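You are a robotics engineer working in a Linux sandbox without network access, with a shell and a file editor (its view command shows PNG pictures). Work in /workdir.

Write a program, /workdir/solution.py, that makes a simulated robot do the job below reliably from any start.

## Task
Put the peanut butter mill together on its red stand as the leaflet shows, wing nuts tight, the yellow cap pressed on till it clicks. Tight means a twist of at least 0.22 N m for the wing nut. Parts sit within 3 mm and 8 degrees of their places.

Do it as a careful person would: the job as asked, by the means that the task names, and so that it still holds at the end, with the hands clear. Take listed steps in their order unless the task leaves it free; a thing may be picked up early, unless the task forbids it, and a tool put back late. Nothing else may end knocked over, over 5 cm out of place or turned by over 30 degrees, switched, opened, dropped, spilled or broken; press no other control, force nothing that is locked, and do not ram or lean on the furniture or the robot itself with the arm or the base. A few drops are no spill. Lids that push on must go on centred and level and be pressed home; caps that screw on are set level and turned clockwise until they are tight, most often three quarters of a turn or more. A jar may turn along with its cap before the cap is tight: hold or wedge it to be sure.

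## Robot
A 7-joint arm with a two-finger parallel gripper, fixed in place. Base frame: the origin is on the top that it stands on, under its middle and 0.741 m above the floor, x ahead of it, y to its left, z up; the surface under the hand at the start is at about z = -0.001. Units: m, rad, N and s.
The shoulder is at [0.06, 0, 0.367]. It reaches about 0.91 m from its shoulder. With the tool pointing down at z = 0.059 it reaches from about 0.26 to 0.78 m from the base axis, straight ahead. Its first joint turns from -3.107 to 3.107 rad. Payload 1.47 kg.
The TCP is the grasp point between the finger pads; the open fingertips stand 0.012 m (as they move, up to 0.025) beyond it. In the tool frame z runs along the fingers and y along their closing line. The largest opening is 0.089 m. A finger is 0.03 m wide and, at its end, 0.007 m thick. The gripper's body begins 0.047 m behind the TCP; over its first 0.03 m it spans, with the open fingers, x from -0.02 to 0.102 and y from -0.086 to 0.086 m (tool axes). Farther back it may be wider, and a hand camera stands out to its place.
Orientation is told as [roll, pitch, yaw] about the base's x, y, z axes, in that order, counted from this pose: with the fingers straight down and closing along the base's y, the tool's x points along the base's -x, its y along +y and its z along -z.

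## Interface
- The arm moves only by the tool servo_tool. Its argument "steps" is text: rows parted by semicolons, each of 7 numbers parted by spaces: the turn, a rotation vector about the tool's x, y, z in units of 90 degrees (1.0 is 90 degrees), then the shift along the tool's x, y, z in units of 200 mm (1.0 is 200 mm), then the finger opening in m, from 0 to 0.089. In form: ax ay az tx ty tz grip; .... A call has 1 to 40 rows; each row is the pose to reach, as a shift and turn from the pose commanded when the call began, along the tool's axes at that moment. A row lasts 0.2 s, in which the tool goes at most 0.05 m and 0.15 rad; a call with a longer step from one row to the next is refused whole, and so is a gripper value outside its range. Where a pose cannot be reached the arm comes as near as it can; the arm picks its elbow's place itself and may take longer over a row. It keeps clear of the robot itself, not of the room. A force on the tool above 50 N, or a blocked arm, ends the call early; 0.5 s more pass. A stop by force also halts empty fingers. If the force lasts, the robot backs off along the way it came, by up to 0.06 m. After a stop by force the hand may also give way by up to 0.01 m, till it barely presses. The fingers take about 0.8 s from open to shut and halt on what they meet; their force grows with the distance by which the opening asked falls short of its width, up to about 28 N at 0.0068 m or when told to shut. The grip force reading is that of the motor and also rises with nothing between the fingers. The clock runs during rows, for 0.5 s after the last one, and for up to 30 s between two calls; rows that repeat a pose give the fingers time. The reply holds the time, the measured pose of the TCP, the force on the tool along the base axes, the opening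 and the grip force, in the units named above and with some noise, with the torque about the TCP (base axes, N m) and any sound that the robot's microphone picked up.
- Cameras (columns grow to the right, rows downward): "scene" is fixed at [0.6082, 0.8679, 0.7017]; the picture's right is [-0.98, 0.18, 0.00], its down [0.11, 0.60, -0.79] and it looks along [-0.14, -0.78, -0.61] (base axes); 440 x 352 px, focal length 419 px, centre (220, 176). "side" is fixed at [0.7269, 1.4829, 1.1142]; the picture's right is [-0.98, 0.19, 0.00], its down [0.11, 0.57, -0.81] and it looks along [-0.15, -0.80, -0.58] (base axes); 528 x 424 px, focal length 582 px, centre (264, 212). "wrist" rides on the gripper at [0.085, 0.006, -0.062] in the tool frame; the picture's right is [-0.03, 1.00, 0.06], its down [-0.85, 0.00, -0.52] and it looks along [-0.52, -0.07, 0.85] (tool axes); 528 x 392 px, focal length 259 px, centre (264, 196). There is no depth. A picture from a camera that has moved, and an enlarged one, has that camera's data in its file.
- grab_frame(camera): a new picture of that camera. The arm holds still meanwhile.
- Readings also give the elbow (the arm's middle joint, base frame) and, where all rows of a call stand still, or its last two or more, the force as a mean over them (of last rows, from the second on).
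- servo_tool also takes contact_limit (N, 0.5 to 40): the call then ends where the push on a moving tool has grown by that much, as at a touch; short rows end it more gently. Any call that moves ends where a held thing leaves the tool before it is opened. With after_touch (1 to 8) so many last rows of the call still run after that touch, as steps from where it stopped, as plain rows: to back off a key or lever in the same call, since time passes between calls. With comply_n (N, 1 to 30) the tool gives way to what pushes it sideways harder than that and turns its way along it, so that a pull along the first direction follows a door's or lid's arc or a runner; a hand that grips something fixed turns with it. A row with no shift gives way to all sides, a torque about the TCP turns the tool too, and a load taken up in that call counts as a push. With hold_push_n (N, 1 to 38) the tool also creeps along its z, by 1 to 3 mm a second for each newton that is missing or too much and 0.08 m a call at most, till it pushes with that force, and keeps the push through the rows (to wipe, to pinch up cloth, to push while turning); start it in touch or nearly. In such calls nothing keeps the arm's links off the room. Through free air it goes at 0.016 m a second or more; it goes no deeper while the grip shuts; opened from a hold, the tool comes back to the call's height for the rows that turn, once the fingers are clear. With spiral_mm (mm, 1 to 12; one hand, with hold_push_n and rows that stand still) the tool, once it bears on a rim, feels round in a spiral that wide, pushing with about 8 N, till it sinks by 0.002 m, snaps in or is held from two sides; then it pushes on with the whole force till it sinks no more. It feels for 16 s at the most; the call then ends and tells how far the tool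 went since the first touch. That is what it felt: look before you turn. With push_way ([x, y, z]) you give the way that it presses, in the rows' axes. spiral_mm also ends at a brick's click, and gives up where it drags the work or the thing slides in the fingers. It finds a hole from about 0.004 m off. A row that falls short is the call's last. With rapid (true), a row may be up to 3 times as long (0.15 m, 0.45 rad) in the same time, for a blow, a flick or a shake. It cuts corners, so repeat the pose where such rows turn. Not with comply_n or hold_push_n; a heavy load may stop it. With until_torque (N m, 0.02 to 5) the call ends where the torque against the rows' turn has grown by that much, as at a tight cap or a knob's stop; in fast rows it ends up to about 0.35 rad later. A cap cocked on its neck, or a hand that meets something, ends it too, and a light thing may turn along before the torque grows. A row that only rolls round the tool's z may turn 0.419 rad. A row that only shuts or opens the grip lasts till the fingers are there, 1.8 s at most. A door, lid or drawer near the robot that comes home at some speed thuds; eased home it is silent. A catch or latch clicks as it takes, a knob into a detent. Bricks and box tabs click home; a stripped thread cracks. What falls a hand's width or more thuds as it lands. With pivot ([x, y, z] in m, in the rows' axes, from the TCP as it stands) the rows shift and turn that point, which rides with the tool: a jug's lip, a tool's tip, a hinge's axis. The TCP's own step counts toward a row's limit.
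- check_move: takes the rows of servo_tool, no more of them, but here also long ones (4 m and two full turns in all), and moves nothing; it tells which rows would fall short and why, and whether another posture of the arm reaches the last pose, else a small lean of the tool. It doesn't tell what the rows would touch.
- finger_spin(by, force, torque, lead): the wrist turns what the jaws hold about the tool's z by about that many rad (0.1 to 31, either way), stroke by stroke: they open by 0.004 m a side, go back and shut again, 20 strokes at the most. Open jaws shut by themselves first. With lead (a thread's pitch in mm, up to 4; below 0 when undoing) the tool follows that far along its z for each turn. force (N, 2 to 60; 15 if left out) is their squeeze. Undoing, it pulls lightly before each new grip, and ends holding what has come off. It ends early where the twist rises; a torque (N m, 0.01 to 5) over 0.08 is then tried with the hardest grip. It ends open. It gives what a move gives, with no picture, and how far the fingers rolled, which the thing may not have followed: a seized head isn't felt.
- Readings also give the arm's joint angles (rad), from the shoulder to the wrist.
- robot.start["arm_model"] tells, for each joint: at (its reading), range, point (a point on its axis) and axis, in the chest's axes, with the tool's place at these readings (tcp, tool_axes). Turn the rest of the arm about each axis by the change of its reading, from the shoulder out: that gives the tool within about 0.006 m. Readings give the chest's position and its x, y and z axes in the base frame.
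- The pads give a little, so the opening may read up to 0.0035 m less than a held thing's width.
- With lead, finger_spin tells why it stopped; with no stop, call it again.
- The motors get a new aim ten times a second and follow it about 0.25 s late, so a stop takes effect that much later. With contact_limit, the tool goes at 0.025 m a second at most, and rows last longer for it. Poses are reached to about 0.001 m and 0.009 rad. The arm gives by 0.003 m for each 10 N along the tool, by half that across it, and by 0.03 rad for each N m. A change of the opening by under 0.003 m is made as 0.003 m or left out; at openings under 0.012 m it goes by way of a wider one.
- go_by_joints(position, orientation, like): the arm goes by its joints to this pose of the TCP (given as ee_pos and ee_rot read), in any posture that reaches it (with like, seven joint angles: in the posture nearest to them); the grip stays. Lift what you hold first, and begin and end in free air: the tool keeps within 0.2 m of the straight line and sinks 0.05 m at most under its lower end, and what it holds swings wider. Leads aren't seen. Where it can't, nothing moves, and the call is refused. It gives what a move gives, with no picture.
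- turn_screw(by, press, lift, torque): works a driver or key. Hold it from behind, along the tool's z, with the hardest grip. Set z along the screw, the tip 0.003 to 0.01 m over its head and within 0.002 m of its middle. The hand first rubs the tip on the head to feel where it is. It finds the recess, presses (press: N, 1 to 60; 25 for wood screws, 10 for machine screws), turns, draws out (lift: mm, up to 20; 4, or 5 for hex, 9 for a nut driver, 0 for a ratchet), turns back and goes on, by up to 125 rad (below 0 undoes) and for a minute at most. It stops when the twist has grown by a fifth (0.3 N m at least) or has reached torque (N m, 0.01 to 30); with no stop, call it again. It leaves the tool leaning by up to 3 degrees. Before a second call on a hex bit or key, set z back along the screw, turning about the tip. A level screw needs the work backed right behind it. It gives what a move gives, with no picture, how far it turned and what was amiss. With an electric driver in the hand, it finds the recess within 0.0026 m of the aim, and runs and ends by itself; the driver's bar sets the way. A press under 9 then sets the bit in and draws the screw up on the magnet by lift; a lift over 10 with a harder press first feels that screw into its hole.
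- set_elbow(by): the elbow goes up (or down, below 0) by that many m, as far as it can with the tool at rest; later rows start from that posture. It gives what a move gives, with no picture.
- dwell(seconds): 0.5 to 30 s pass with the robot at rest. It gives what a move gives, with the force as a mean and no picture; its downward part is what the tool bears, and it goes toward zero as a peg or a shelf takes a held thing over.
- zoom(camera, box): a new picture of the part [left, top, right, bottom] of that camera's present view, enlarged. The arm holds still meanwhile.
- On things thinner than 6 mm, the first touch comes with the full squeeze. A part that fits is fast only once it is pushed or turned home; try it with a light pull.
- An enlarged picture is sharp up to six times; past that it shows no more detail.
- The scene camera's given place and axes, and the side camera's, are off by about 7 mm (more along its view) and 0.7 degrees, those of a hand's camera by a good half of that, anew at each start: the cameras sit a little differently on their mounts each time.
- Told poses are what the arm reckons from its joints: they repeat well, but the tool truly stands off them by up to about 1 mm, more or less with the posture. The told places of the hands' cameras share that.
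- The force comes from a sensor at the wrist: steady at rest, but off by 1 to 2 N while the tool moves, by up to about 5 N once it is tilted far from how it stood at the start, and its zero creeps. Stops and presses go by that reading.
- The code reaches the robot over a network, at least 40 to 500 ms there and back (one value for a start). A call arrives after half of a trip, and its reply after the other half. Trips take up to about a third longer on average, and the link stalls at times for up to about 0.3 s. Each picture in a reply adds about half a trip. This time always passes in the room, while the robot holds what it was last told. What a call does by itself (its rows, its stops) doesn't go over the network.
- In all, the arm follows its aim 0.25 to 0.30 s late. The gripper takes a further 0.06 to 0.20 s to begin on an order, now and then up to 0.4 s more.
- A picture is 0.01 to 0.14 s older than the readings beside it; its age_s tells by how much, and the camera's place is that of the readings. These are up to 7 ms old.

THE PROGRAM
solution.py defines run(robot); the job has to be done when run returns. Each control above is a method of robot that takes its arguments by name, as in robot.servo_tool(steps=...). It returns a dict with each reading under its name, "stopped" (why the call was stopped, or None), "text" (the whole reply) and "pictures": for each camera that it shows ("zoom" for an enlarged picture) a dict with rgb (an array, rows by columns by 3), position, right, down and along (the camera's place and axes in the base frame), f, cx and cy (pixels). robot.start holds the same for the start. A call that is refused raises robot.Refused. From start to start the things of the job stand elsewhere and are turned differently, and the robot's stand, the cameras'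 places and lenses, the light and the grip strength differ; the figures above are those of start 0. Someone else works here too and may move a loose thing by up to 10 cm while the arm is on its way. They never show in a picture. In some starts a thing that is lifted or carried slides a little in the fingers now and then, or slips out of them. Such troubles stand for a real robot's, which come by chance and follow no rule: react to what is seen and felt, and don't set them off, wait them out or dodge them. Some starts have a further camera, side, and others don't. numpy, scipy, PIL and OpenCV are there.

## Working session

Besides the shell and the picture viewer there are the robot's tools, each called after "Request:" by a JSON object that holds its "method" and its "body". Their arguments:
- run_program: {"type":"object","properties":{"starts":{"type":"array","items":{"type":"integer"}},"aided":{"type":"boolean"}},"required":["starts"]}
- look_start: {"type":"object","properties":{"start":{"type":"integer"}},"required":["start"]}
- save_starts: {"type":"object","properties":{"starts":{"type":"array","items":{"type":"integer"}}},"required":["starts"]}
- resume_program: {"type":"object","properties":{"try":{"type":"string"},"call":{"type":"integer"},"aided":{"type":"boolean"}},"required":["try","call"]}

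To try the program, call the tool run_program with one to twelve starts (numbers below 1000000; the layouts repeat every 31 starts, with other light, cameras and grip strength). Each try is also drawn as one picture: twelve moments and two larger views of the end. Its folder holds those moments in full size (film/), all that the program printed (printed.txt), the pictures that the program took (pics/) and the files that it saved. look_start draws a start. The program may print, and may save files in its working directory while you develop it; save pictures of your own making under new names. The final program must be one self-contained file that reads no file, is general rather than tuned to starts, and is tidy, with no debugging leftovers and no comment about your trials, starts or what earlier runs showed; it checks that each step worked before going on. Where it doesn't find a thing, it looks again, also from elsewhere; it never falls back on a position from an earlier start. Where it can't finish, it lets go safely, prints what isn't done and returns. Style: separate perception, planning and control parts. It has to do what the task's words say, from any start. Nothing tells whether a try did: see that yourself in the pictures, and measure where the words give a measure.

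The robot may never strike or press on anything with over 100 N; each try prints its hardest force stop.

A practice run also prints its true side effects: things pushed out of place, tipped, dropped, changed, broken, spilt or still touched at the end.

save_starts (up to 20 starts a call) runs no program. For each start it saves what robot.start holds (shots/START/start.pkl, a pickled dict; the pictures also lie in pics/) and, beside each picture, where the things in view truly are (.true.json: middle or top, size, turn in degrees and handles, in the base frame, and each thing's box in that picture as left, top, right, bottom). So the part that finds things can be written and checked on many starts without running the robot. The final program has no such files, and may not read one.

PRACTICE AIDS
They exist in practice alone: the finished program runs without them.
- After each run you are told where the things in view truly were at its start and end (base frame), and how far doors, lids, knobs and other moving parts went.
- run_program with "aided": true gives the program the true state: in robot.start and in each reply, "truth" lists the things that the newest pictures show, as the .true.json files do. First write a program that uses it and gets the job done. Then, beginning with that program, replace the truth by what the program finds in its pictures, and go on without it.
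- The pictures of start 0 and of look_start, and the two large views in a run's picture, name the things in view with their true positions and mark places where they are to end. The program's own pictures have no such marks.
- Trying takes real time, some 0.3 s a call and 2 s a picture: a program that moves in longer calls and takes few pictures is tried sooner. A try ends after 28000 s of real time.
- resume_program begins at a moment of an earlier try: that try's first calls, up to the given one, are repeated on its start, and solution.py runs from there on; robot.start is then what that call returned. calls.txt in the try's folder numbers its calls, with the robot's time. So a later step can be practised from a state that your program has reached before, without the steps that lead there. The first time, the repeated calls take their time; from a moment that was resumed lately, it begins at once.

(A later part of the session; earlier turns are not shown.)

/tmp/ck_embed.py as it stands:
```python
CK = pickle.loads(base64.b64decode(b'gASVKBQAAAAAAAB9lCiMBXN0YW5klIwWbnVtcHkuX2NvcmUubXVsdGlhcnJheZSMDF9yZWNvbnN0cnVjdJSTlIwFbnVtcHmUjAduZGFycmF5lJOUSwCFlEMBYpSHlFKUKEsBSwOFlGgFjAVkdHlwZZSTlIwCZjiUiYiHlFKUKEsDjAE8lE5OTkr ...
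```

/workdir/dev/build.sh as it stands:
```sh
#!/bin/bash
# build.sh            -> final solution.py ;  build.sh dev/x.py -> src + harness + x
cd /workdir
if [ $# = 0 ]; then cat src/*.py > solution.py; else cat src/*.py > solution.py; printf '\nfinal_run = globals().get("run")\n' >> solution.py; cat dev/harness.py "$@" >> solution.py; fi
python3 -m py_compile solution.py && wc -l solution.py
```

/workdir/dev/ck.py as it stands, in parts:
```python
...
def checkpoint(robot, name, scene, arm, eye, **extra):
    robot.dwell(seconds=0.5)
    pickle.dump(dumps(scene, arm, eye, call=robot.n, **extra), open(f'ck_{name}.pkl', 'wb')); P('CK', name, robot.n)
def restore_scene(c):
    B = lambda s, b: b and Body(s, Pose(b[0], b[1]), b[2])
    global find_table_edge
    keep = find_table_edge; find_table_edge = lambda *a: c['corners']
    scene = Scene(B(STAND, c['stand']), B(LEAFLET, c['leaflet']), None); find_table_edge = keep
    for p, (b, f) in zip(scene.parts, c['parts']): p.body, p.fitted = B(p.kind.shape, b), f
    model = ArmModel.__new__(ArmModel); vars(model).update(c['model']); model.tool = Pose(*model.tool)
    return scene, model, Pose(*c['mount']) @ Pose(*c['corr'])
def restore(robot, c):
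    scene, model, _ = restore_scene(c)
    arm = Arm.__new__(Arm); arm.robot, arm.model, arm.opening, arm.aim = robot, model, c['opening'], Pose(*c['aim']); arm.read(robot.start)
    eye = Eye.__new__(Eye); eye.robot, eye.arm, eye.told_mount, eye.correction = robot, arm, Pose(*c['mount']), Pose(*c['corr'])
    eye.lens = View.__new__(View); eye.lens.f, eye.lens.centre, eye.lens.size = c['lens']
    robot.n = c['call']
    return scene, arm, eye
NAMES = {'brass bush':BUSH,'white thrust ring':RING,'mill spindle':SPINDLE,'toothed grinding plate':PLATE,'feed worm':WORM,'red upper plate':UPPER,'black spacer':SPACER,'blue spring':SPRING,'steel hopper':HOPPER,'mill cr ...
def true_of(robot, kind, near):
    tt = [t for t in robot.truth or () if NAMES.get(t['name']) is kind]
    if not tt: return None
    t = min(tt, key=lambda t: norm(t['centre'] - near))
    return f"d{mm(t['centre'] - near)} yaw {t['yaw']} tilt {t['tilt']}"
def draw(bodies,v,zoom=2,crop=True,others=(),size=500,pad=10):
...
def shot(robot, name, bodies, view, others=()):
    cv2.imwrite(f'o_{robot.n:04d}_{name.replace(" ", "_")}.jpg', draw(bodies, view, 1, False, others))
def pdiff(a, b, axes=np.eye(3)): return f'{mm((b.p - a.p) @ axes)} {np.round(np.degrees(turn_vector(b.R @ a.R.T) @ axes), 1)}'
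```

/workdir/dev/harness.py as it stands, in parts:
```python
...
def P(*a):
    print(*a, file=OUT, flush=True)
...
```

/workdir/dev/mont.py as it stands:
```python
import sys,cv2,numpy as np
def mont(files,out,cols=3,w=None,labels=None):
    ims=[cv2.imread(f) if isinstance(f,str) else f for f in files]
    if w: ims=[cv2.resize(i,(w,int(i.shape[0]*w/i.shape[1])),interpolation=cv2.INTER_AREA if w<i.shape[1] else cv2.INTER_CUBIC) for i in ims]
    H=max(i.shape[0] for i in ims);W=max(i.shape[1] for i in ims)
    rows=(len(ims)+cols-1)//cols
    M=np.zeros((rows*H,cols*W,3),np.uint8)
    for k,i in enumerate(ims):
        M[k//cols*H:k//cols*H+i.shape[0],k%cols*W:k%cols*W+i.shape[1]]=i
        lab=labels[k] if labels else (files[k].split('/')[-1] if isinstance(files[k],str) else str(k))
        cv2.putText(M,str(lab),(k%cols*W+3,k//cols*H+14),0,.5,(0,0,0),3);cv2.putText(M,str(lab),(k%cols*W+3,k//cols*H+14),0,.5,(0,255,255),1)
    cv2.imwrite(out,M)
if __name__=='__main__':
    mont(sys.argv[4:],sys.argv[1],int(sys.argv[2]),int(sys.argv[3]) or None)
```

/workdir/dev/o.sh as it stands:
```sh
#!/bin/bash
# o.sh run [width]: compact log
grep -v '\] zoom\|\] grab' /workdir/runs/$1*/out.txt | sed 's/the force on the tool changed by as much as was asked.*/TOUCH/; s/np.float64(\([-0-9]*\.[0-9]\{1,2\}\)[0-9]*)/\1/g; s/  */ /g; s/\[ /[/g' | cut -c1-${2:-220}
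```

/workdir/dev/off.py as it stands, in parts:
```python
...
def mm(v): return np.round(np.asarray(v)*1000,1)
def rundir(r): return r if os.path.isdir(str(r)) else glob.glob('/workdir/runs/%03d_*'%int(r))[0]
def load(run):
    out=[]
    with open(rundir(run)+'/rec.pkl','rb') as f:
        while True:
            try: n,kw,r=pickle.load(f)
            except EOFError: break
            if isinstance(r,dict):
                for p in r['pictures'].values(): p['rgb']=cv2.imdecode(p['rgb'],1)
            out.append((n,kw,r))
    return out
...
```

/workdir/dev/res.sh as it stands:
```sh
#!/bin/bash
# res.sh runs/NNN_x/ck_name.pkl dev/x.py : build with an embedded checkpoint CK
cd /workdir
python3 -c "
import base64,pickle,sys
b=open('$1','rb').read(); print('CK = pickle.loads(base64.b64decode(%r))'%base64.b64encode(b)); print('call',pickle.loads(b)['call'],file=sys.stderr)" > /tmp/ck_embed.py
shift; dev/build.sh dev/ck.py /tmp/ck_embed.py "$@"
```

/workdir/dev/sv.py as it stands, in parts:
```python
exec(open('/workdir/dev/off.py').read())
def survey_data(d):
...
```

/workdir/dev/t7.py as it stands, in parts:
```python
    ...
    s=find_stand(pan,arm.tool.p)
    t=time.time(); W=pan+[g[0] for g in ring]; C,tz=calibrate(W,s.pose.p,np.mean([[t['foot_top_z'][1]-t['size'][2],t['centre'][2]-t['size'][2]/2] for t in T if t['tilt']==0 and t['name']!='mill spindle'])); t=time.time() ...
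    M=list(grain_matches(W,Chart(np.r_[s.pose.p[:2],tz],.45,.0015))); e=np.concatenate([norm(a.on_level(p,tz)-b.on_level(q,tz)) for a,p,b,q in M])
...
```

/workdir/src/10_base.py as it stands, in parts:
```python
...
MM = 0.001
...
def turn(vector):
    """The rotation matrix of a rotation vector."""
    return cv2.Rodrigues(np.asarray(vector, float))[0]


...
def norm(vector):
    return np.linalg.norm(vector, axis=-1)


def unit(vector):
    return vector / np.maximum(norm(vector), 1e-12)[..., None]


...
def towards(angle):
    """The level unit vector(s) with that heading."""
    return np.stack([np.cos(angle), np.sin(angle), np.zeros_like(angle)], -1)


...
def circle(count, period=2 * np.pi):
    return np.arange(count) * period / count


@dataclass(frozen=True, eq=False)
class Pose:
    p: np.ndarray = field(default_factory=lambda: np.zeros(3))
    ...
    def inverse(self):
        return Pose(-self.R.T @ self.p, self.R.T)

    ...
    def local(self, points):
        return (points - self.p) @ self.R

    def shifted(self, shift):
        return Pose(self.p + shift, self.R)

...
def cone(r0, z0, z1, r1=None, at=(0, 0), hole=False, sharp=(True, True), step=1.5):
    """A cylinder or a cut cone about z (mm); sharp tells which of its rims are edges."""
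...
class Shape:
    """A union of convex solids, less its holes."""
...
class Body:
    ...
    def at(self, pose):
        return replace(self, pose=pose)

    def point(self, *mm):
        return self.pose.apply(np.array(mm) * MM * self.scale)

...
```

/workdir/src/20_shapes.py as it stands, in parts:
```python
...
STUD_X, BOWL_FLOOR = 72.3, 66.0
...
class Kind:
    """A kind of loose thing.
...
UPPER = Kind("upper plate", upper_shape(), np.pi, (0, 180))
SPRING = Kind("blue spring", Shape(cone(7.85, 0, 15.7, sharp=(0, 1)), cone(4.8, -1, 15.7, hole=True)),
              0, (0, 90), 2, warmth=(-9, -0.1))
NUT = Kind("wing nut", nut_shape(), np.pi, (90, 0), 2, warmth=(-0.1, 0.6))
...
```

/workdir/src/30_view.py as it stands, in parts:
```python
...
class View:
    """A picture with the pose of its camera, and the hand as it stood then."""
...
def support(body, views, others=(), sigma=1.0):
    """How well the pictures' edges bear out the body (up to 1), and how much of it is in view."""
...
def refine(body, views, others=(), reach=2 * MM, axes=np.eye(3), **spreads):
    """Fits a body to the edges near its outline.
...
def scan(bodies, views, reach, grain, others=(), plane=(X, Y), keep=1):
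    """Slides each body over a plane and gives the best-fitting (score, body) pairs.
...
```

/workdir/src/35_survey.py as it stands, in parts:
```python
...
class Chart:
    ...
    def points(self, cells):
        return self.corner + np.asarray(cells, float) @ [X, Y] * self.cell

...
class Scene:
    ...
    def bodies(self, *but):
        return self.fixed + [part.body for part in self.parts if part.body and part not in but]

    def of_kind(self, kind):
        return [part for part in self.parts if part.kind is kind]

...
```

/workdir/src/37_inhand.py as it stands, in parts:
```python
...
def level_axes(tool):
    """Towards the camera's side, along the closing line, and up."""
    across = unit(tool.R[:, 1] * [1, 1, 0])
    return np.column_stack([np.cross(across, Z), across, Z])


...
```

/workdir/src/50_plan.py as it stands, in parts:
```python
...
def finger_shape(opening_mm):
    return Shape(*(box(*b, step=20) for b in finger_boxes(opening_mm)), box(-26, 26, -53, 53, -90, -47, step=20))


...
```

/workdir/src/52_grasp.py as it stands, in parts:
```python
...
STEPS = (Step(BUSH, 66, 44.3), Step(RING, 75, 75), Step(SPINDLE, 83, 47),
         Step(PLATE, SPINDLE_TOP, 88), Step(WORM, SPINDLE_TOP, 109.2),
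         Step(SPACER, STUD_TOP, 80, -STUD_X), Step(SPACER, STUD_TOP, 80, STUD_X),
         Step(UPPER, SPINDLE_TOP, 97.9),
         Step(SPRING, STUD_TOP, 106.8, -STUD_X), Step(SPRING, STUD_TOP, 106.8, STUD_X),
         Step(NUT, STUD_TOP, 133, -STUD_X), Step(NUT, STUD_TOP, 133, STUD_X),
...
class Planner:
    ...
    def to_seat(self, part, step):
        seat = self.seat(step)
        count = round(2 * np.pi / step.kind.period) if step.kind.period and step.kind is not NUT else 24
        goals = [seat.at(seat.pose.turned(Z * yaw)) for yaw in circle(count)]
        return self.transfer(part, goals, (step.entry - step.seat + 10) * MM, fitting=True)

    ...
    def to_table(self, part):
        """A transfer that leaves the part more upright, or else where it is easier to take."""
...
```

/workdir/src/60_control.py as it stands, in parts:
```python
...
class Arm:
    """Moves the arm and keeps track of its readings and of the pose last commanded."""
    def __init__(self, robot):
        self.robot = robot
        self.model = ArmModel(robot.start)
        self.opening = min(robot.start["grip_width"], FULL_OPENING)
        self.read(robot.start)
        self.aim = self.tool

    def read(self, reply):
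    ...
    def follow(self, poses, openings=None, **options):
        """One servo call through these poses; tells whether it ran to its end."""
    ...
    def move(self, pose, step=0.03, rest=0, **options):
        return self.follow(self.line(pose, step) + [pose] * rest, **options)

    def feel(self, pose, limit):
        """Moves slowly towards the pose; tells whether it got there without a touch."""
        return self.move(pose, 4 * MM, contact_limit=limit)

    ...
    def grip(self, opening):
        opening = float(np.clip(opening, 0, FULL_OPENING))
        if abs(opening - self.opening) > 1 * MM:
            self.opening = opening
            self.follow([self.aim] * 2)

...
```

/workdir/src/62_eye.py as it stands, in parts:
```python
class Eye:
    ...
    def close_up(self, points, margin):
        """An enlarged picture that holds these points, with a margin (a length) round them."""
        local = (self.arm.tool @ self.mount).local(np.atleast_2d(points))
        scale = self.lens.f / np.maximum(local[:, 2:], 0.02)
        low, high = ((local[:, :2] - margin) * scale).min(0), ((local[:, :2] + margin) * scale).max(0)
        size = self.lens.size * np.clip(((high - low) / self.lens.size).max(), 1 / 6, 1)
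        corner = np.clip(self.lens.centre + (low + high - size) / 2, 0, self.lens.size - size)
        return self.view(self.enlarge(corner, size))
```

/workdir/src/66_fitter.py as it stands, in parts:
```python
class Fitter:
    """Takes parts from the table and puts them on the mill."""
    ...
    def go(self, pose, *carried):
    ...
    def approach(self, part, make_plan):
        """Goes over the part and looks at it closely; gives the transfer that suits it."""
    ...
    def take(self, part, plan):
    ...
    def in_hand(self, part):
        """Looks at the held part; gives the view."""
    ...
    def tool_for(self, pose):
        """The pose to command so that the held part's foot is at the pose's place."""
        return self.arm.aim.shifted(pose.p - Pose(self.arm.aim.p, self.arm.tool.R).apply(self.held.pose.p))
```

```bash
cd /workdir && dev/o.sh 014 | grep -v 'go_by t\|servo t[0-9]* \[\|limit.: 5\|dwell'; python3 dev/mont.py v/a.png 6 330 runs/014_start19/o_*.jpg
```

```text
===== toothed plate
refit [-0.4 0.2 0. ] [0. 0. -1.1] d[0. -0.2 -0.2] yaw -96.0 tilt 0
width 26.4 grasp err [-0.2 -0. -0.1] [-0.1 -0.1 0.1]
 [126] REFUSED go_by_joints it found no way there; nothing moved
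inhand [-0.2 -0.3 -0. ] [-0. 0.2 0.4] (0.79, 0.81) d[-1.1 0.1 0.4] yaw -119.0 tilt 0
host [0.2 -0.3 -0. ] [0. 0. 0.] (0.79, 0.42)
off [-0.7 0. 117.2]
 [134] servo t178 {'contact_limit': 6} [528.6 -46.3 120.3] F [0. 0.6 -2.1] M [0.03 0.1 -0.07] w 25.7 22.4 stopped in row 31: TOUCH
gap [-1. -1. 0.2] rise 112.5
after [-0.9 -1.5 0. ] [0. 0. -0.5] (0.86, 0.79) d[0.8 0.2 -0.1] yaw -119.0 tilt 0
CK 4 139
===== feed worm
refit [-0.6 0.1 0. ] [0. 0. -3.2] d[0.1 -0.2 -0.3] yaw -67.0 tilt 0
width 19.8 grasp err [-0.2 0.1 0.1] [0.1 -0.1 -0.2]
inhand [0.7 -0.1 0. ] [0. -0. -0.] (0.74, 1.0) d[0.4 -0.2 0.6] yaw -59.0 tilt 1
host [-0.1 -0.4 -0. ] [0. 0. 0.] (0.73, 0.45)
off [-0. 0.5 96.8]
 [155] servo t211 {'contact_limit': 6} [534. -50.9 168.6] F [0. -0.6 0.7] M [0.05 0.03 0.01] w 19.5 22.1 stopped in row 26: TOUCH
gap [-0.7 -0.5 -0.3] rise 92.6
after [-0.8 -0.5 0. ] [0. 0. -2.3] (0.83, 0.59) d[0.8 0.2 -0.2] yaw -59.0 tilt 0
CK 5 160
===== black spacer
refit [-1. 0.1 0. ] [0. 0. -0.] d[0.3 -0.2 0.4] yaw 139.0 tilt 0
width 17.0 grasp err [-0.3 0.3 0.4] [-0.2 -0. -0.1]
inhand [0.2 -0.8 0. ] [0. 0. -0.1] (0.84, 0.98) d[-0.4 -0.3 0.6] yaw 95.0 tilt 0
host [0.1 -0.2 -0. ] [0. 0. 0.] (0.85, 0.16)
off [0.1 0.1 56.7]
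 [174] servo t244 {'contact_limit': 6} [456.7 -52.1 105.5] F [1. 0. 0.6] M [0.01 0.13 -0.01] w 16.8 21.9 stopped in row 16: TOUCH
gap [-0.2 -0.2 0.3] rise 52.8
after [-0.4 -0.3 0. ] [0. 0. 0.] (0.92, 0.81) d[-0. -0. 1.] yaw 95.0 tilt 0
CK 6 179
===== black spacer
refit [-0.4 -0.2 0. ] [0. 0. 0.] d[0.1 0.1 0.4] yaw 52.0 tilt 0
width 17.0 grasp err [-0.1 0.3 -0. ] [0. 0. 0.2]
inhand [-0. -0.4 -0. ] [-0. 0.1 -0.1] (0.83, 0.76) d[-0.4 0.1 -0.4] yaw 67.0 tilt 0
host [0.5 -0. -0. ] [0. 0. 0.] (0.84, 0.37)
off [-0.2 -0.1 56.6]
 [193] servo t268 {'contact_limit': 6} [606.7 -50.3 103. ] F [0.1 0. 0.7] M [-0.01 0.05 0.01] w 15.5 16.8 stopped in row 16: TOUCH
gap [-0.7 -0.3 0.8] rise 52.8
after [0.2 -0. 0. ] [0. 0. 0.] (0.89, 0.82) d[-0.3 0.4 1. ] yaw 67.0 tilt 0
CK 7 198
===== upper plate
refit [-0.1 0.2 0. ] [0. 0. 0.] d[-0.8 -0.3 -0.2] yaw -19.0 tilt 0
width 49.0 grasp err [-0.3 0.5 -0. ] [0. 0.3 0.1]
inhand [0.1 0. -0. ] [0. 0.1 -0.1] (0.73, 0.73) d[-0.5 -0.3 0.2] yaw 0.0 tilt 0
host [-0.5 -0.7 -0. ] [0. 0. 0.] (0.79, 0.49)
off [0.3 0.1 106.8]
 [213] servo t300 {'contact_limit': 6} [530.6 -49.1 129.5] F [-0.6 0.7 -2.7] M [-0.01 0.08 0. ] w 48.8 22.1 stopped in row 28: TOUCH
gap [0.1 -0. 0.6] rise 103.2
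after [-0.7 -0.3 0. ] [0. 0. -0.5] (0.84, 0.91) d[-0.3 0.2 0.6] yaw 0.0 tilt 0
CK 8 218
===== blue spring
refit [-0.8 0.9 0. ] [0. 0. -0.] d[-0.3 -0.1 0.4] yaw 50.0 tilt 0
width 14.8 grasp err [-0.3 -0.3 -0.4] [0.1 0.1 -0.1]
inhand [3.1 -0.1 0.4] [0. -7.9 -0.4] (0.62, 0.73) d[1.3 -0.2 2.2] yaw 8.0 tilt 0
host [0.3 -0. -0. ] [0. 0. 0.] (0.80, 0.06)
off [0.3 -0.4 31.4]
 [232] servo t324 {'contact_limit': 6} [466.6 -52.1 151.5] F [0.2 -0.3 0.4] M [0.01 0.02 0.02] w 14.5 22.2 stopped in row 3: TOUCH
gap [-0. -0.5 26.1] rise 27.5
CK stuck 233
```

View /workdir/v/a.png

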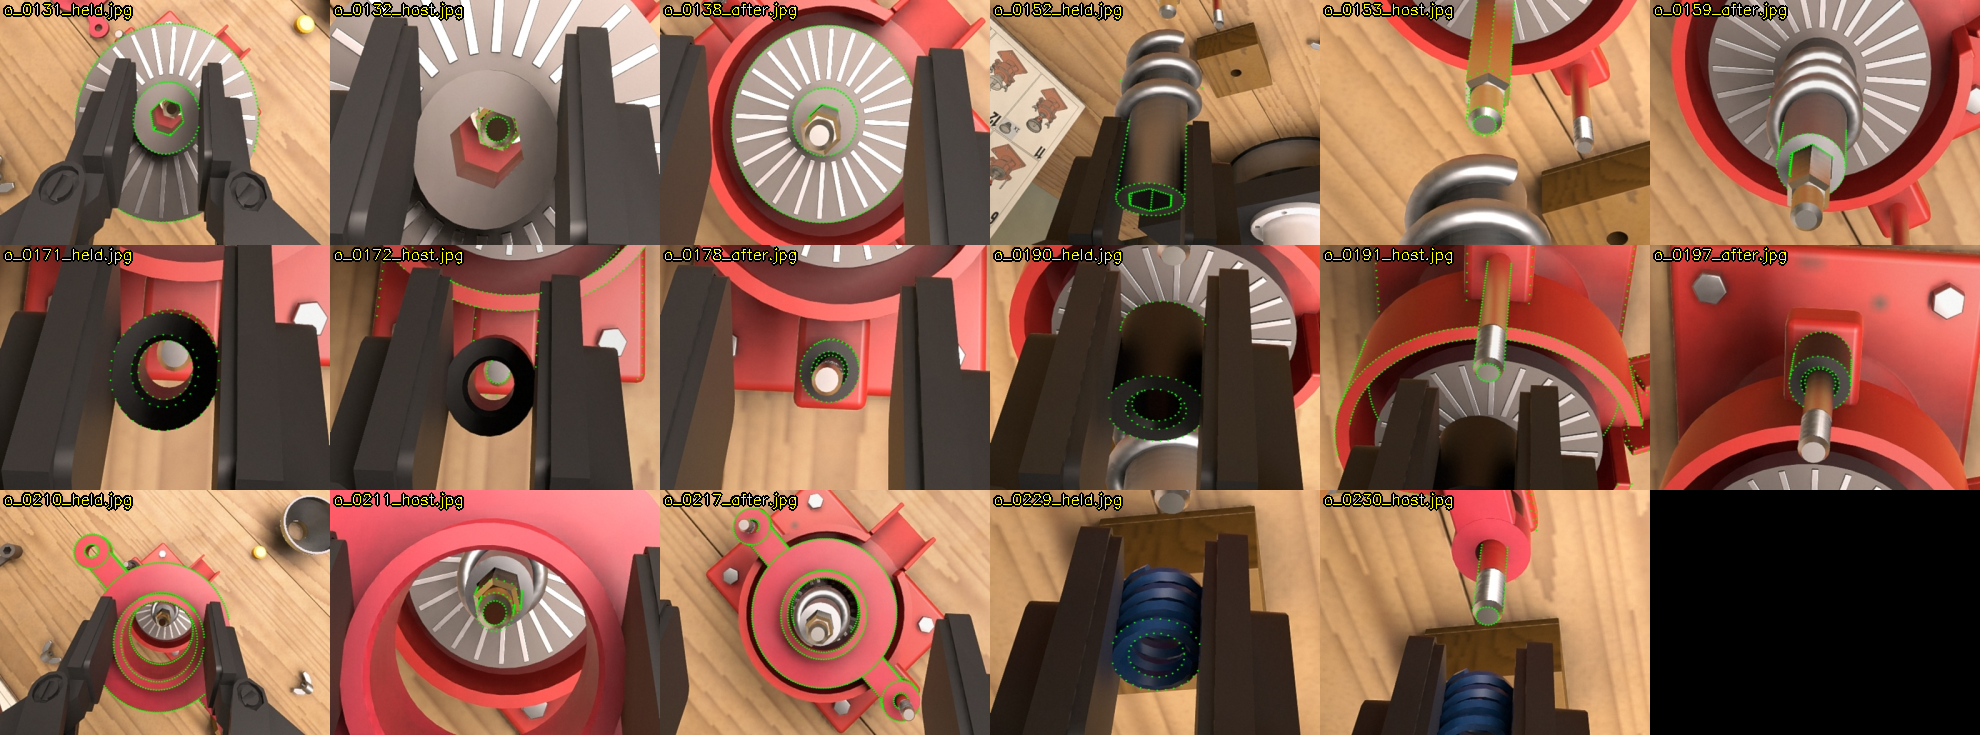

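```bash
cd /workdir && ls runs/014_start19/pics | tail -8; python3 dev/mont.py v/a.png 3 640 $(ls runs/014_start19/pics/*zoom*.png | tail -4 | head -2) runs/014_start19/o_0229_held.jpg; python3 - <<'E'
import pickle
T=pickle.load(open('/workdir/dev/truth.pkl','rb'))
for s in (9,19): print([ (t['name'],t['size']) for t in T[s] if 'spring' in t['name'] or 'spacer' in t['name'] or 'nut' in t['name'] or 'cap' in t['name']])
E
```

```text
265_zoom.json
265_zoom.png
266_zoom.json
266_zoom.png
270_wrist.json
270_wrist.png
271_zoom.json
271_zoom.png
[('black spacer', [0.018, 0.018, 0.018]), ('blue spring', [0.016, 0.016, 0.016]), ('black spacer', [0.018, 0.018, 0.018]), ('blue spring', [0.016, 0.016, 0.016]), ('wing nut', [0.038, 0.017, 0.022]), ('wing nut', [0.038, 0.017, 0.022]), ('yellow end cap', [0.023, 0.023, 0.016])]
[('black spacer', [0.017, 0.017, 0.017]), ('blue spring', [0.015, 0.015, 0.015]), ('black spacer', [0.017, 0.017, 0.017]), ('blue spring', [0.015, 0.015, 0.015]), ('wing nut', [0.036, 0.016, 0.021]), ('wing nut', [0.036, 0.016, 0.021]), ('yellow end cap', [0.022, 0.022, 0.015])]
```

View /workdir/v/a.png

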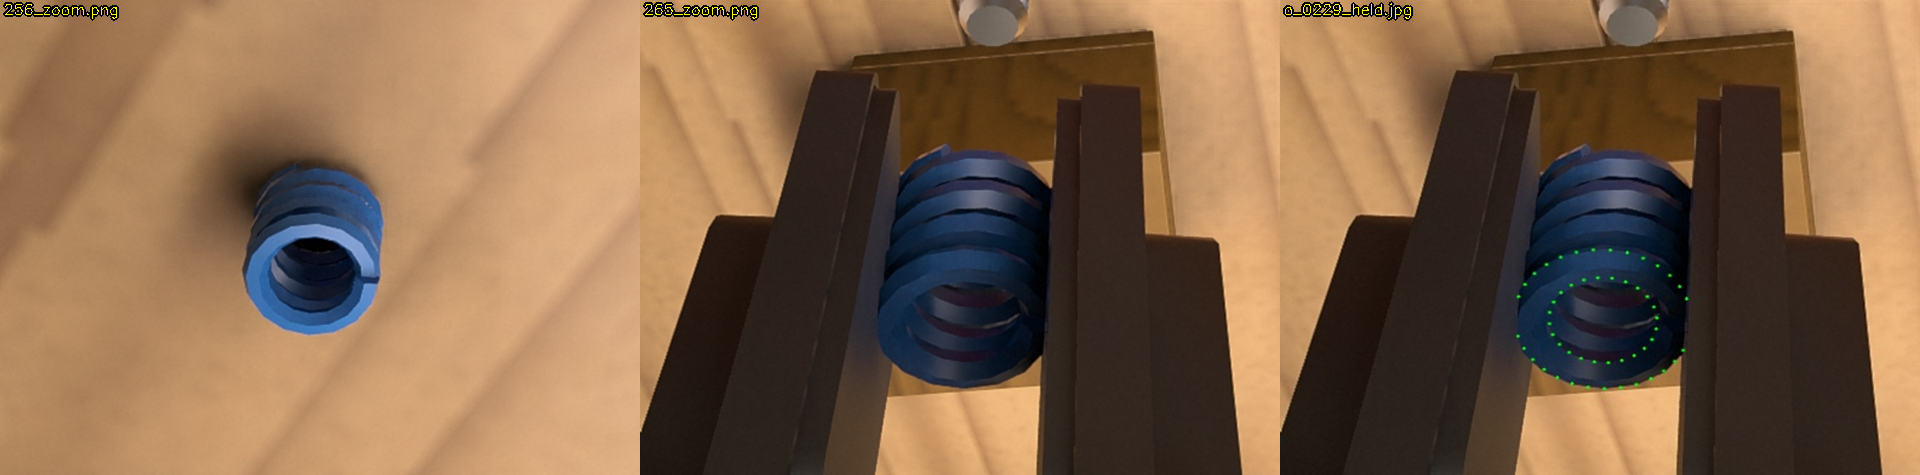

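```bash
cd /workdir && python3 - <<'E'
p='/workdir/src/10_base.py'; s=open(p).read()
s=s.replace('''@dataclass(frozen=True, eq=False)
class Body:''','''class Coil(Shape):
    """A coil of round wire about z (mm), which takes up the room of a tube."""

    def __init__(self, radius, wire, height, turns):
        super().__init__(cone(radius + wire, 0, height), cone(radius - wire, -1, height + 1, hole=True))
        shares = np.linspace(0, 1, int(28 * abs(turns)))
        self.wire = wire * MM
        self.line = (radius * towards(2 * np.pi * turns * shares) + np.outer(wire + shares * (height - 2 * wire), Z)) * MM

    def edges(self, eye):
        tangents = unit(np.gradient(self.line, axis=0))
        out = self.wire * unit(np.cross(tangents, eye - self.line))
        return np.vstack([self.line + out, self.line - out]), np.vstack([tangents, tangents])

    def hides(self, points, eye):
        rays, offsets = unit(eye - points)[:, None], self.line - points[:, None]
        along = (offsets * rays).sum(-1)
        return ((along > 0) & ((offsets ** 2).sum(-1) - along ** 2 < (0.93 * self.wire) ** 2)).any(1)


@dataclass(frozen=True, eq=False)
class Body:''')
open(p,'w').write(s)
E
cat > dev/rv.py <<'E'
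exec(open('/workdir/dev/off.py').read()); exec(open('/workdir/dev/ck.py').read())
class Run:
    """views of a run by call number"""
    def __init__(s,d):
        s.d=d=rundir(d); s.rec=load(d); cks=sorted(glob.glob(d+'/ck_*.pkl'),key=os.path.getmtime); s.ck=pickle.load(open(cks[-1],'rb'))
        import re
        s.first=int(re.search(r'\[(\d+)\]',open(d+'/out.txt').read()).group(1)); s.scene,s.model,s.mount=restore_scene(s.ck)
    def reply(s,n): return s.rec[n-s.first+1][2]
    def state(s,n):
        while not (isinstance(s.reply(n),dict) and 'ee_pos' in s.reply(n)): n-=1
        return s.reply(n)
    def view(s,n):
        r=s.reply(n); v=View(list(r['pictures'].values())[-1],Pose(*s.ck['corr']))
        v.hand=Body(finger_shape(round(s.state(n)['grip_width']/MM)),v.told@Pose(*s.ck['mount']).inverse()); return v
    def true(s,n,kind,near=None):
        near=s.view(n).hand.pose.p if near is None else near
        t=min([t for t in s.reply(n)['truth'] if NAMES.get(t['name']) is kind],key=lambda t:norm(t['centre']-near)); return t
E
cat > dev/t18.py <<'E'
exec(open('dev/rv.py').read())
r=Run(14); ns=[n for n in range(218,236) if isinstance(r.reply(n),dict) and r.reply(n)['pictures']]; print(ns); sc=r.scene.scale
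def fit(par,n,seed=None):
    v=r.view(n); t=r.true(n,SPRING); sh=Coil(*par); p=np.array(t['centre'])-7.85*MM*sc*Z
    if n==ns[0]: p[2]=r.scene.table_z
    G=[Body(sh,seed.pose,sc)] if seed else [g for _,g in scan([Body(sh,Pose(p,turn(Z*y)),sc) for y in circle(12)],[v],.002,.0005,keep=3)]
    F=[refine(g,[v],(),.0007,x=.002,y=.002,yaw=1) for g in G]; b=max(F,key=lambda b:support(b,[v])[0]); return support(b,[v])[0],b,v,t
best=[]
for turns in (4,-4):
    par=[6.5,1.35,15.7,turns]; R=[fit(par,n) for n in ns[:2]]; s0=sum(x[0] for x in R)
    for it in range(3):
        for k,d in enumerate((.1,.07,.2,.1)):
            for sg in (1,-1):
                q=list(par); q[k]+=sg*d; R2=[fit(q,n,x[1]) for n,x in zip(ns[:2],R)]; s1=sum(x[0] for x in R2)
                if s1>s0: par,R,s0=q,R2,s1
    print(par,[(round(x[0],2),mm(x[1].middle-x[3]['centre']),np.degrees(x[1].pose.yaw).round(),x[3]['yaw']) for x in R]); best+=[draw([x[1]],x[2],2,size=400) for x in R]
mont(best,'v/a.png',4)
E
python3 dev/t18.py
```

```text
[221, 229, 230, 234, 235]
[6.4, 1.4200000000000002, 16.299999999999997, 4] [(np.float64(0.83), array([-0.8, -0.4, -0.1]), np.float64(-64.0), 50.0), (np.float64(0.71), array([ 0.7, -0.4,  0.3]), np.float64(138.0), 8.0)]
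[6.4, 1.28, 15.899999999999999, -4] [(np.float64(0.82), array([-0.7, -0.8, -0.3]), np.float64(94.0), 50.0), (np.float64(0.62), array([ 0.1, -0.2,  0.1]), np.float64(60.0), 8.0)]
```

View /workdir/v/a.png

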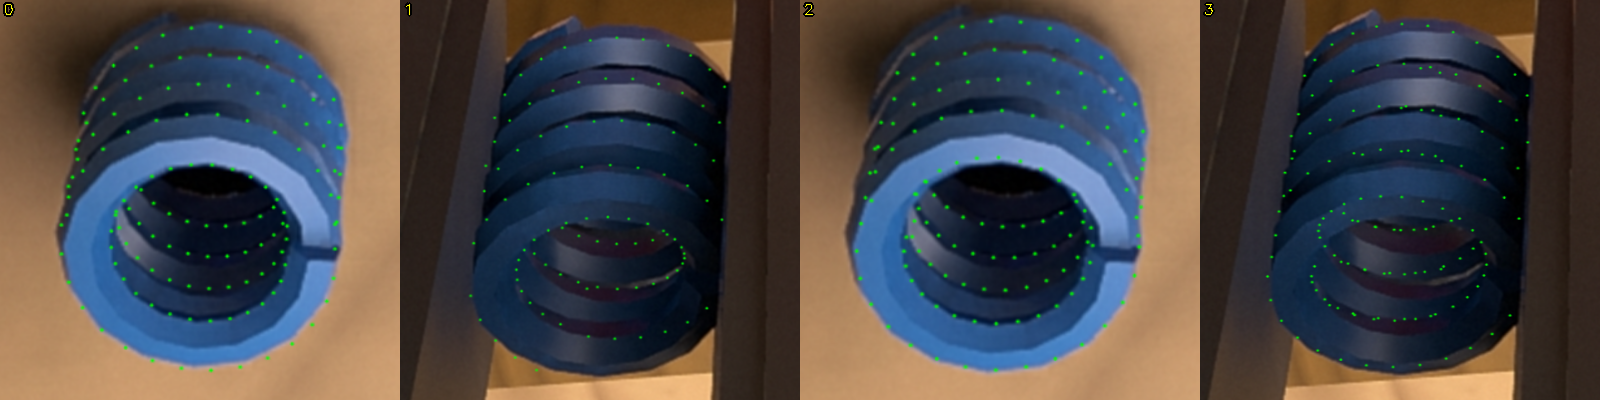

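```bash
cd /workdir && sed -i 's/for turns in (4,-4):/for turns in (4.7,4.6):/; s/par=\[6.5,1.35,15.7,turns\]/par=[6.5,1.25,15.7+(turns<4.65)*.5,turns]/; s/enumerate((.1,.07,.2,.1))/enumerate((.07,.05,.15,.03))/' dev/t18.py && python3 dev/t18.py
```

```text
[221, 229, 230, 234, 235]
[6.5, 1.25, 15.7, 4.7] [(np.float64(0.75), array([-1.5, -1. , -0.4]), np.float64(-113.0), 50.0), (np.float64(0.57), array([-0.6, -0. ,  0. ]), np.float64(-42.0), 8.0)]
[6.5, 1.25, 16.2, 4.6] [(np.float64(0.75), array([-0.9, -0.7, -0.2]), np.float64(140.0), 50.0), (np.float64(0.52), array([-0.3,  0.2,  0.2]), np.float64(52.0), 8.0)]
```

View /workdir/v/a.png

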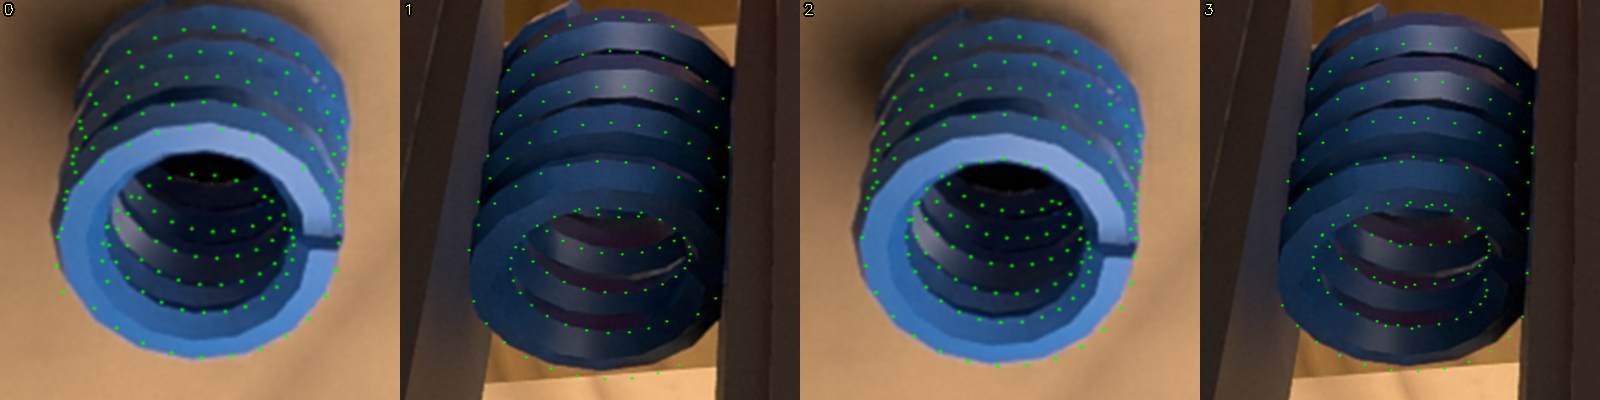

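```bash
cd /workdir && python3 - <<'E'
p='/workdir/src/10_base.py'; s=open(p).read()
a=s.index('class Coil(Shape):'); b=s.index('@dataclass(frozen=True, eq=False)\nclass Body:')
open(p,'w').write(s[:a]+s[b:])
E
cat >> dev/rv.py <<'E'
def shrink(v,k):
    w=View.__new__(View); vars(w).update(vars(v)); w.rgb=cv2.resize(v.rgb,None,fx=k,fy=k,interpolation=cv2.INTER_AREA); w.f=v.f*k; w.centre=(v.centre+.5)*k-.5; w.size=np.array(w.rgb.shape[1::-1]); w._smooth,w._grain={},{}; return w
E
cat > dev/t18.py <<'E'
exec(open('dev/rv.py').read())
r=Run(14); sc=r.scene.scale; ims=[]
for z0,z1,ro,ri in ((1.5,13.9,7.9,5.0),(2,14.3,7.9,4.9),(2,14.3,8.1,4.8),(2,14.8,7.9,4.9),(2.5,13.5,8.,4.9)):
    sh=Shape(cone(ro,z0,z1,step=1),cone(ri,-1,z1,hole=True,step=1)); o=[]; B=[]
    for n,k in ((221,.7),(229,.4)):
        v=shrink(r.view(n),k); t=r.true(n,SPRING); p=np.array(t['centre'])-7.85*MM*sc*Z
        if n==221: p[2]=r.scene.table_z
        b=refine(Body(sh,Pose(p),sc),[v],(),.0015,x=.002,y=.002); o.append((round(support(b,[v])[0],2),mm(b.pose.p-p))); ims.append(draw([b],v,4,size=300)); B.append((b,v))
    tool=Arm.__new__(Arm); tool.read(r.reply(224)); print(z0,z1,ro,ri,o,mm(tool.tool.local(B[0][0].pose.p)),mm(B[1][1].hand.pose.local(B[1][0].pose.p)))
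mont(ims[2:6],'v/a.png',4)
E
python3 dev/t18.py
```

```text
1.5 13.9 7.9 5.0 [(np.float64(0.91), array([-0.6, -0.4,  0. ])), (np.float64(0.61), array([0.2, 0. , 0. ]))] [-0.6 -0.1 26.9] [-0.6 -0.1 24.1]
2 14.3 7.9 4.9 [(np.float64(0.9), array([-0.4, -0.3,  0. ])), (np.float64(0.6), array([ 0.2, -0.1,  0. ]))] [-0.4 -0.1 26.9] [-0.5 -0.  24.1]
2 14.3 8.1 4.8 [(np.float64(0.89), array([-0.2, -0.1,  0. ])), (np.float64(0.61), array([ 0.6, -0. ,  0. ]))] [-0.1 -0.1 26.9] [-0.2 -0.2 24.1]
2 14.8 7.9 4.9 [(np.float64(0.9), array([-0.2, -0.2,  0. ])), (np.float64(0.61), array([ 0.8, -0.2,  0. ]))] [-0.2 -0.1 26.9] [ 0.1 -0.  24.1]
2.5 13.5 8.0 4.9 [(np.float64(0.9), array([-0.3, -0.3,  0. ])), (np.float64(0.6), array([ 0.2, -0.4,  0. ]))] [-0.3  0.  26.9] [-0.4  0.3 24.1]
```

```bash
cd /workdir && dev/o.sh 014 | sed -n '/blue spring/,$p' | cut -c1-150; cat > dev/t18.py <<'E'
exec(open('dev/rv.py').read())
r=Run(14)
for n in range(220,236):
    x=r.reply(n); print(n,list(x['pictures']),[(t['centre'],t['yaw'],t['tilt'],t.get('foot_top_z')) for t in x.get('truth') or [] if 'spring' in t['name']][:1],x.get('ee_pos'))
print(r.reply(229).keys()); print(r.reply(229)['text']); print({k:v for k,v in r.reply(229)['pictures']['zoom'].items() if k!='rgb'})
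E
python3 dev/t18.py
```

```text
===== blue spring
 [219] servo t307 [530. -49.2 308.7] F [0. 0.5 0.7] M [-0.01 0.07 -0.05] w 30.4 0.0 
 [220] go_by t310 [270.3 134.1 94.9] F [0.3 -0.2 0.2] M [0.02 0.05 0.01] w 30.4 0.1 
refit [-0.8 0.9 0. ] [0. 0. -0.] d[-0.3 -0.1 0.4] yaw 50.0 tilt 0
 [222] servo t311 [269.6 134.9 50.2] F [0.4 0. 0.7] M [-0.01 0.05 0. ] w 30.4 0.0 
 [223] servo t313 {'contact_limit': 5} [269.1 134.9 25.1] F [0.1 -0.1 0.1] M [0.01 0.02 0.01] w 30.4 0.0 
 [224] servo t314 [269. 134.8 25.1] F [0.1 -0.1 0.3] M [0.01 0.03 0.02] w 14.5 22.1 
 [225] servo t315 [268.7 134.6 35.3] F [0.2 -0.2 0. ] M [0.01 0.03 0.01] w 14.5 22.2 
 [226] servo t316 [269.4 134.8 95.4] F [0.3 -0.1 0.1] M [0.01 0.05 0.01] w 14.5 21.9 
width 14.8 grasp err [-0.3 -0.3 -0.4] [0.1 0.1 -0.1]
 [227] go_by t319 [463.9 -50.8 225. ] F [0.2 -0.1 -0.1] M [0. 0.03 0.01] w 14.5 22.2 
 [228] servo t321 [464.3 -52.3 176. ] F [0.2 -0.2 0. ] M [0.01 0.03 0.02] w 14.5 22.5 
inhand [3.1 -0.1 0.4] [0. -7.9 -0.4] (0.62, 0.73) d[1.3 -0.2 2.2] yaw 8.0 tilt 0
host [0.3 -0. -0. ] [0. 0. 0.] (0.80, 0.06)
 [231] servo t323 [466.3 -52.1 156.8] F [0.2 -0.2 0. ] M [0.01 0.03 0.01] w 14.5 22.3 
off [0.3 -0.4 31.4]
 [232] servo t324 {'contact_limit': 6} [466.6 -52.1 151.5] F [0.2 -0.3 0.4] M [0.01 0.02 0.02] w 14.5 22.2 stopped in row 3: TOUCH
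gap [-0. -0.5 26.1] rise 27.5
 [233] dwell t325 {'seconds': 0.5} [466.8 -52. 151.5] F [0.1 -0.1 0.2] M [0. 0.02 0.02] w 14.5 22.1 
CK stuck 233
220 [] [([0.269, 0.135, 0.006], 50.0, 0, [-0.002, 0.013])] [0.2703, 0.1341, 0.0949]
221 ['zoom'] [([0.269, 0.135, 0.006], 50.0, 0, [-0.002, 0.013])] None
222 [] [([0.269, 0.135, 0.006], 50.0, 0, [-0.002, 0.013])] [0.2696, 0.1349, 0.0502]
223 [] [([0.269, 0.135, 0.006], 50.0, 0, [-0.002, 0.013])] [0.2691, 0.1349, 0.0251]
224 [] [([0.269, 0.135, 0.006], 53.0, 0, [-0.002, 0.013])] [0.269, 0.1348, 0.0251]
225 [] [([0.268, 0.135, 0.016], 53.0, 0, [0.008, 0.023])] [0.2687, 0.1346, 0.0353]
226 [] [([0.269, 0.135, 0.076], 53.0, 0, [0.068, 0.084])] [0.2694, 0.1348, 0.0954]
227 [] [([0.464, -0.051, 0.208], 8.0, 0, [0.2, 0.215])] [0.4639, -0.0508, 0.225]
228 [] [([0.464, -0.052, 0.159], 8.0, 0, [0.151, 0.166])] [0.4643, -0.0523, 0.176]
229 ['zoom'] [([0.464, -0.052, 0.159], 8.0, 0, [0.151, 0.166])] None
230 ['zoom'] [([0.464, -0.052, 0.159], 8.0, 0, [0.151, 0.166])] None
231 [] [([0.466, -0.052, 0.14], 8.0, 0, [0.132, 0.147])] [0.4663, -0.0521, 0.1568]
232 [] [([0.467, -0.052, 0.134], 8.0, 0, [0.127, 0.142])] [0.4666, -0.0521, 0.1515]
233 [] [([0.467, -0.052, 0.134], 8.0, 0, [0.127, 0.142])] [0.4668, -0.052, 0.1515]
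234 ['wrist'] [([0.467, -0.052, 0.134], 8.0, 0, [0.127, 0.142])] None
235 ['zoom'] [([0.467, -0.052, 0.134], 8.0, 0, [0.127, 0.142])] None
dict_keys(['stopped', 'text', '5.03 times; it has an f, cx and cy of its own', 'truth', 'pictures'])
5.03 times; it has an f, cx and cy of its own
{'position': array([ 0.55, -0.08,  0.24]), 'right': array([-0.19, -0.98,  0.  ]), 'down': array([-0.87,  0.17,  0.47]), 'along': array([-0.46,  0.08, -0.88]), 'f': 1093.6, 'cx': 382.1, 'cy': -206.1, 'age_s': 0.03}
```

```bash
cd /workdir && ls src
cat > dev/slips.py <<'E'
# list in-hand slides and moves of loose things from the truth in rec.pkl
import pickle,sys,glob,re,numpy as np
from scipy.spatial.transform import Rotation
np.set_printoptions(precision=1,suppress=True)
for d in sorted(sum((glob.glob('/workdir/runs/'+a+'*') for a in sys.argv[1:]),[])):
    n=int(re.search(r'\[(\d+)\]',open(d+'/out.txt').read()).group(1))-2; ref=None; picks=0; f=open(d+'/rec.pkl','rb')
    while True:
        try: name,kw,r=pickle.load(f)
        except EOFError: break
        n+=1
        if not isinstance(r,dict) or 'ee_pos' not in r or not r.get('truth'): continue
        p=np.array(r['ee_pos']); R=Rotation.from_euler('xyz',r['ee_rot']).as_matrix()@np.diag([-1,1,-1])
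        if r['stopped'] and 'as much as was asked' not in r['stopped']: print(d[14:],n,'t%d'%r['time_s'],'STOP',r['stopped'][:90])
        if r['grasp_force']<8: ref=None; continue
        t=min(r['truth'],key=lambda t:np.linalg.norm(t['centre']-p)-(ref is not None and t['name']==ref[0])*.03); o=(t['centre']-p)@R*1000
        if ref is None: ref=(t['name'],o,t['tilt'],R,r['time_s']); picks+=1
        elif t['name']==ref[0] and (np.linalg.norm(o-ref[1])>1.7 or (abs(t['tilt']-ref[2])>1 and abs(R[2]-ref[3][2]).max()<.02)):
            print(d[14:],n,name[:5],'t%d'%r['time_s'],'+%d'%(r['time_s']-ref[4]),t['name'],o-ref[1],'tilt',ref[2],t['tilt'],'touch'*bool(r['stopped'])); ref=(t['name'],o,t['tilt'],R,ref[4])
    print(d[14:],'picks',picks)
E
python3 dev/slips.py 012 014
```

```text
10_base.py
20_shapes.py
30_view.py
35_survey.py
37_inhand.py
50_plan.py
52_grasp.py
60_control.py
62_eye.py
64_scout.py
66_fitter.py
012_start19 picks 4
014_start19 227 go_by t318 +4 blue spring [ 0.   0.2 -2.1] tilt 0 0 
014_start19 picks 6
```

```bash
cd /workdir && python3 - <<'E'
p='/workdir/src/20_shapes.py'; s=open(p).read()
s=s.replace('''SPRING = Kind("blue spring", Shape(cone(7.85, 0, 15.7, sharp=(0, 1)), cone(4.8, -1, 15.7, hole=True)),
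              0, (0, 90), 2, warmth=(-9, -0.1))''','''SPRING = Kind("blue spring", Shape(cone(6.5, 0, 2, 7.95, sharp=(0, 0), step=9), cone(7.95, 2, 14.4),
                                   cone(4.9, -1, 14.4, hole=True)), 0, (0, 90), 2, warmth=(-9, -0.1))''')
open(p,'w').write(s)
p='/workdir/src/62_eye.py'; s=open(p).read()
s=s.replace('''        size = self.lens.size * np.clip(((high - low) / self.lens.size).max(), 1 / 6, 1)
''','''        finest = max(1 / 6, 0.16 * MM * scale.mean())
        size = self.lens.size * np.clip(((high - low) / self.lens.size).max(), finest, 1)
''')
open(p,'w').write(s)
E
cat > dev/e10.py <<'E'
def main(robot):
    scene, arm, eye = restore(robot, CK); F = Fitter(arm, eye, scene); pl = F.planner
    part = scene.of_kind(SPRING)[0]; held = Pose(*CK['held']); seat = Pose(*CK['seat'])
    arm.follow([arm.aim] * 2, hold_push_n=5, spiral_mm=5); P(true_of(robot, SPRING, seat.p))
    arm.feel(arm.aim.shifted(-.035 * Z), 6); P(true_of(robot, SPRING, seat.p))
    arm.grip(.022); arm.move(arm.aim.shifted(.1 * Z)); part.body, part.fitted = pl.seat(STEPS[8]), True
    def fit(part, step, stop=False):
        plan = F.approach(part, lambda: pl.to_seat(part, step)); P('refit', true_of(robot, step.kind, part.body.middle))
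        F.take(part, plan)
        end, hover, clear = plan.target.path
        F.go(clear, part); arm.move(hover.shifted(.01 * Z), rest=2); ax = level_axes(arm.tool)
        h0 = F.held; v = F.in_hand(part); body = F.held.at(arm.tool @ F.held.pose)
        P('inhand', pdiff(arm.tool @ h0.pose, body.pose, ax), support(body, [v]), true_of(robot, step.kind, body.middle))
        host = scene.stand; oth = [b for b in scene.bodies(part) if b is not host] + [body]
        f = refine(host, [v], oth, 1.5 * MM, x=2 * MM, y=2 * MM); P('host', pdiff(host.pose, f.pose, ax), support(f, [v], oth)); shot(robot, 'held', [f, body], v, oth[:-1])
        seat = plan.goal.pose.shifted((f.pose.p - scene.stand.pose.p) * [1, 1, 0])
        t = F.tool_for(seat); rise = (step.entry - step.seat) * MM * scene.scale
        arm.move(t.shifted((rise + .004) * Z), rest=2)
        arm.feel(t.shifted(-.008 * Z), 4); P('gap', mm(((arm.tool @ F.held.pose).p - seat.p) @ ax), true_of(robot, step.kind, seat.p))
        if stop: return
        arm.grip(plan.target.opening); F.held = None; part.body, part.fitted = plan.goal, True
        arm.move(clear)
    fit(scene.of_kind(SPRING)[1], STEPS[9]); checkpoint(robot, '10', scene, arm, eye, k=10)
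    part = scene.of_kind(NUT)[0]
    while not pl.to_seat(part, STEPS[10]):
        P('=== stage')
        plan = F.approach(part, lambda: pl.to_table(part)); P('refit', true_of(robot, NUT, part.body.middle), np.degrees(part.body.pose.yaw))
        F.take(part, plan); end, hover, clear = plan.target.path
        F.go(clear, part); arm.move(hover.shifted(.01 * Z), rest=2); ax = level_axes(arm.tool)
        h0 = F.held; v = F.in_hand(part); body = F.held.at(arm.tool @ F.held.pose); shot(robot, 'held', [body], v)
        P('inhand', pdiff(arm.tool @ h0.pose, body.pose, ax), support(body, [v]), true_of(robot, NUT, body.middle))
        arm.feel(end.shifted(-.004 * Z), 2.5); P('gap', mm(arm.tool.p - end.p))
        arm.grip(plan.target.opening); F.held = None; part.body = plan.goal; arm.move(hover); arm.move(clear); P('after', true_of(robot, NUT, part.body.middle))
    fit(part, STEPS[10], True); eye.close_up(scene.stand.point(-STUD_X, 0, 140), .03)
    checkpoint(robot, 'nut', scene, arm, eye, k=10, held=(F.held.pose.p, F.held.pose.R))
E
dev/res.sh runs/014_start19/ck_stuck.pkl dev/e10.py
```

```text
1783 solution.pycall 233
```

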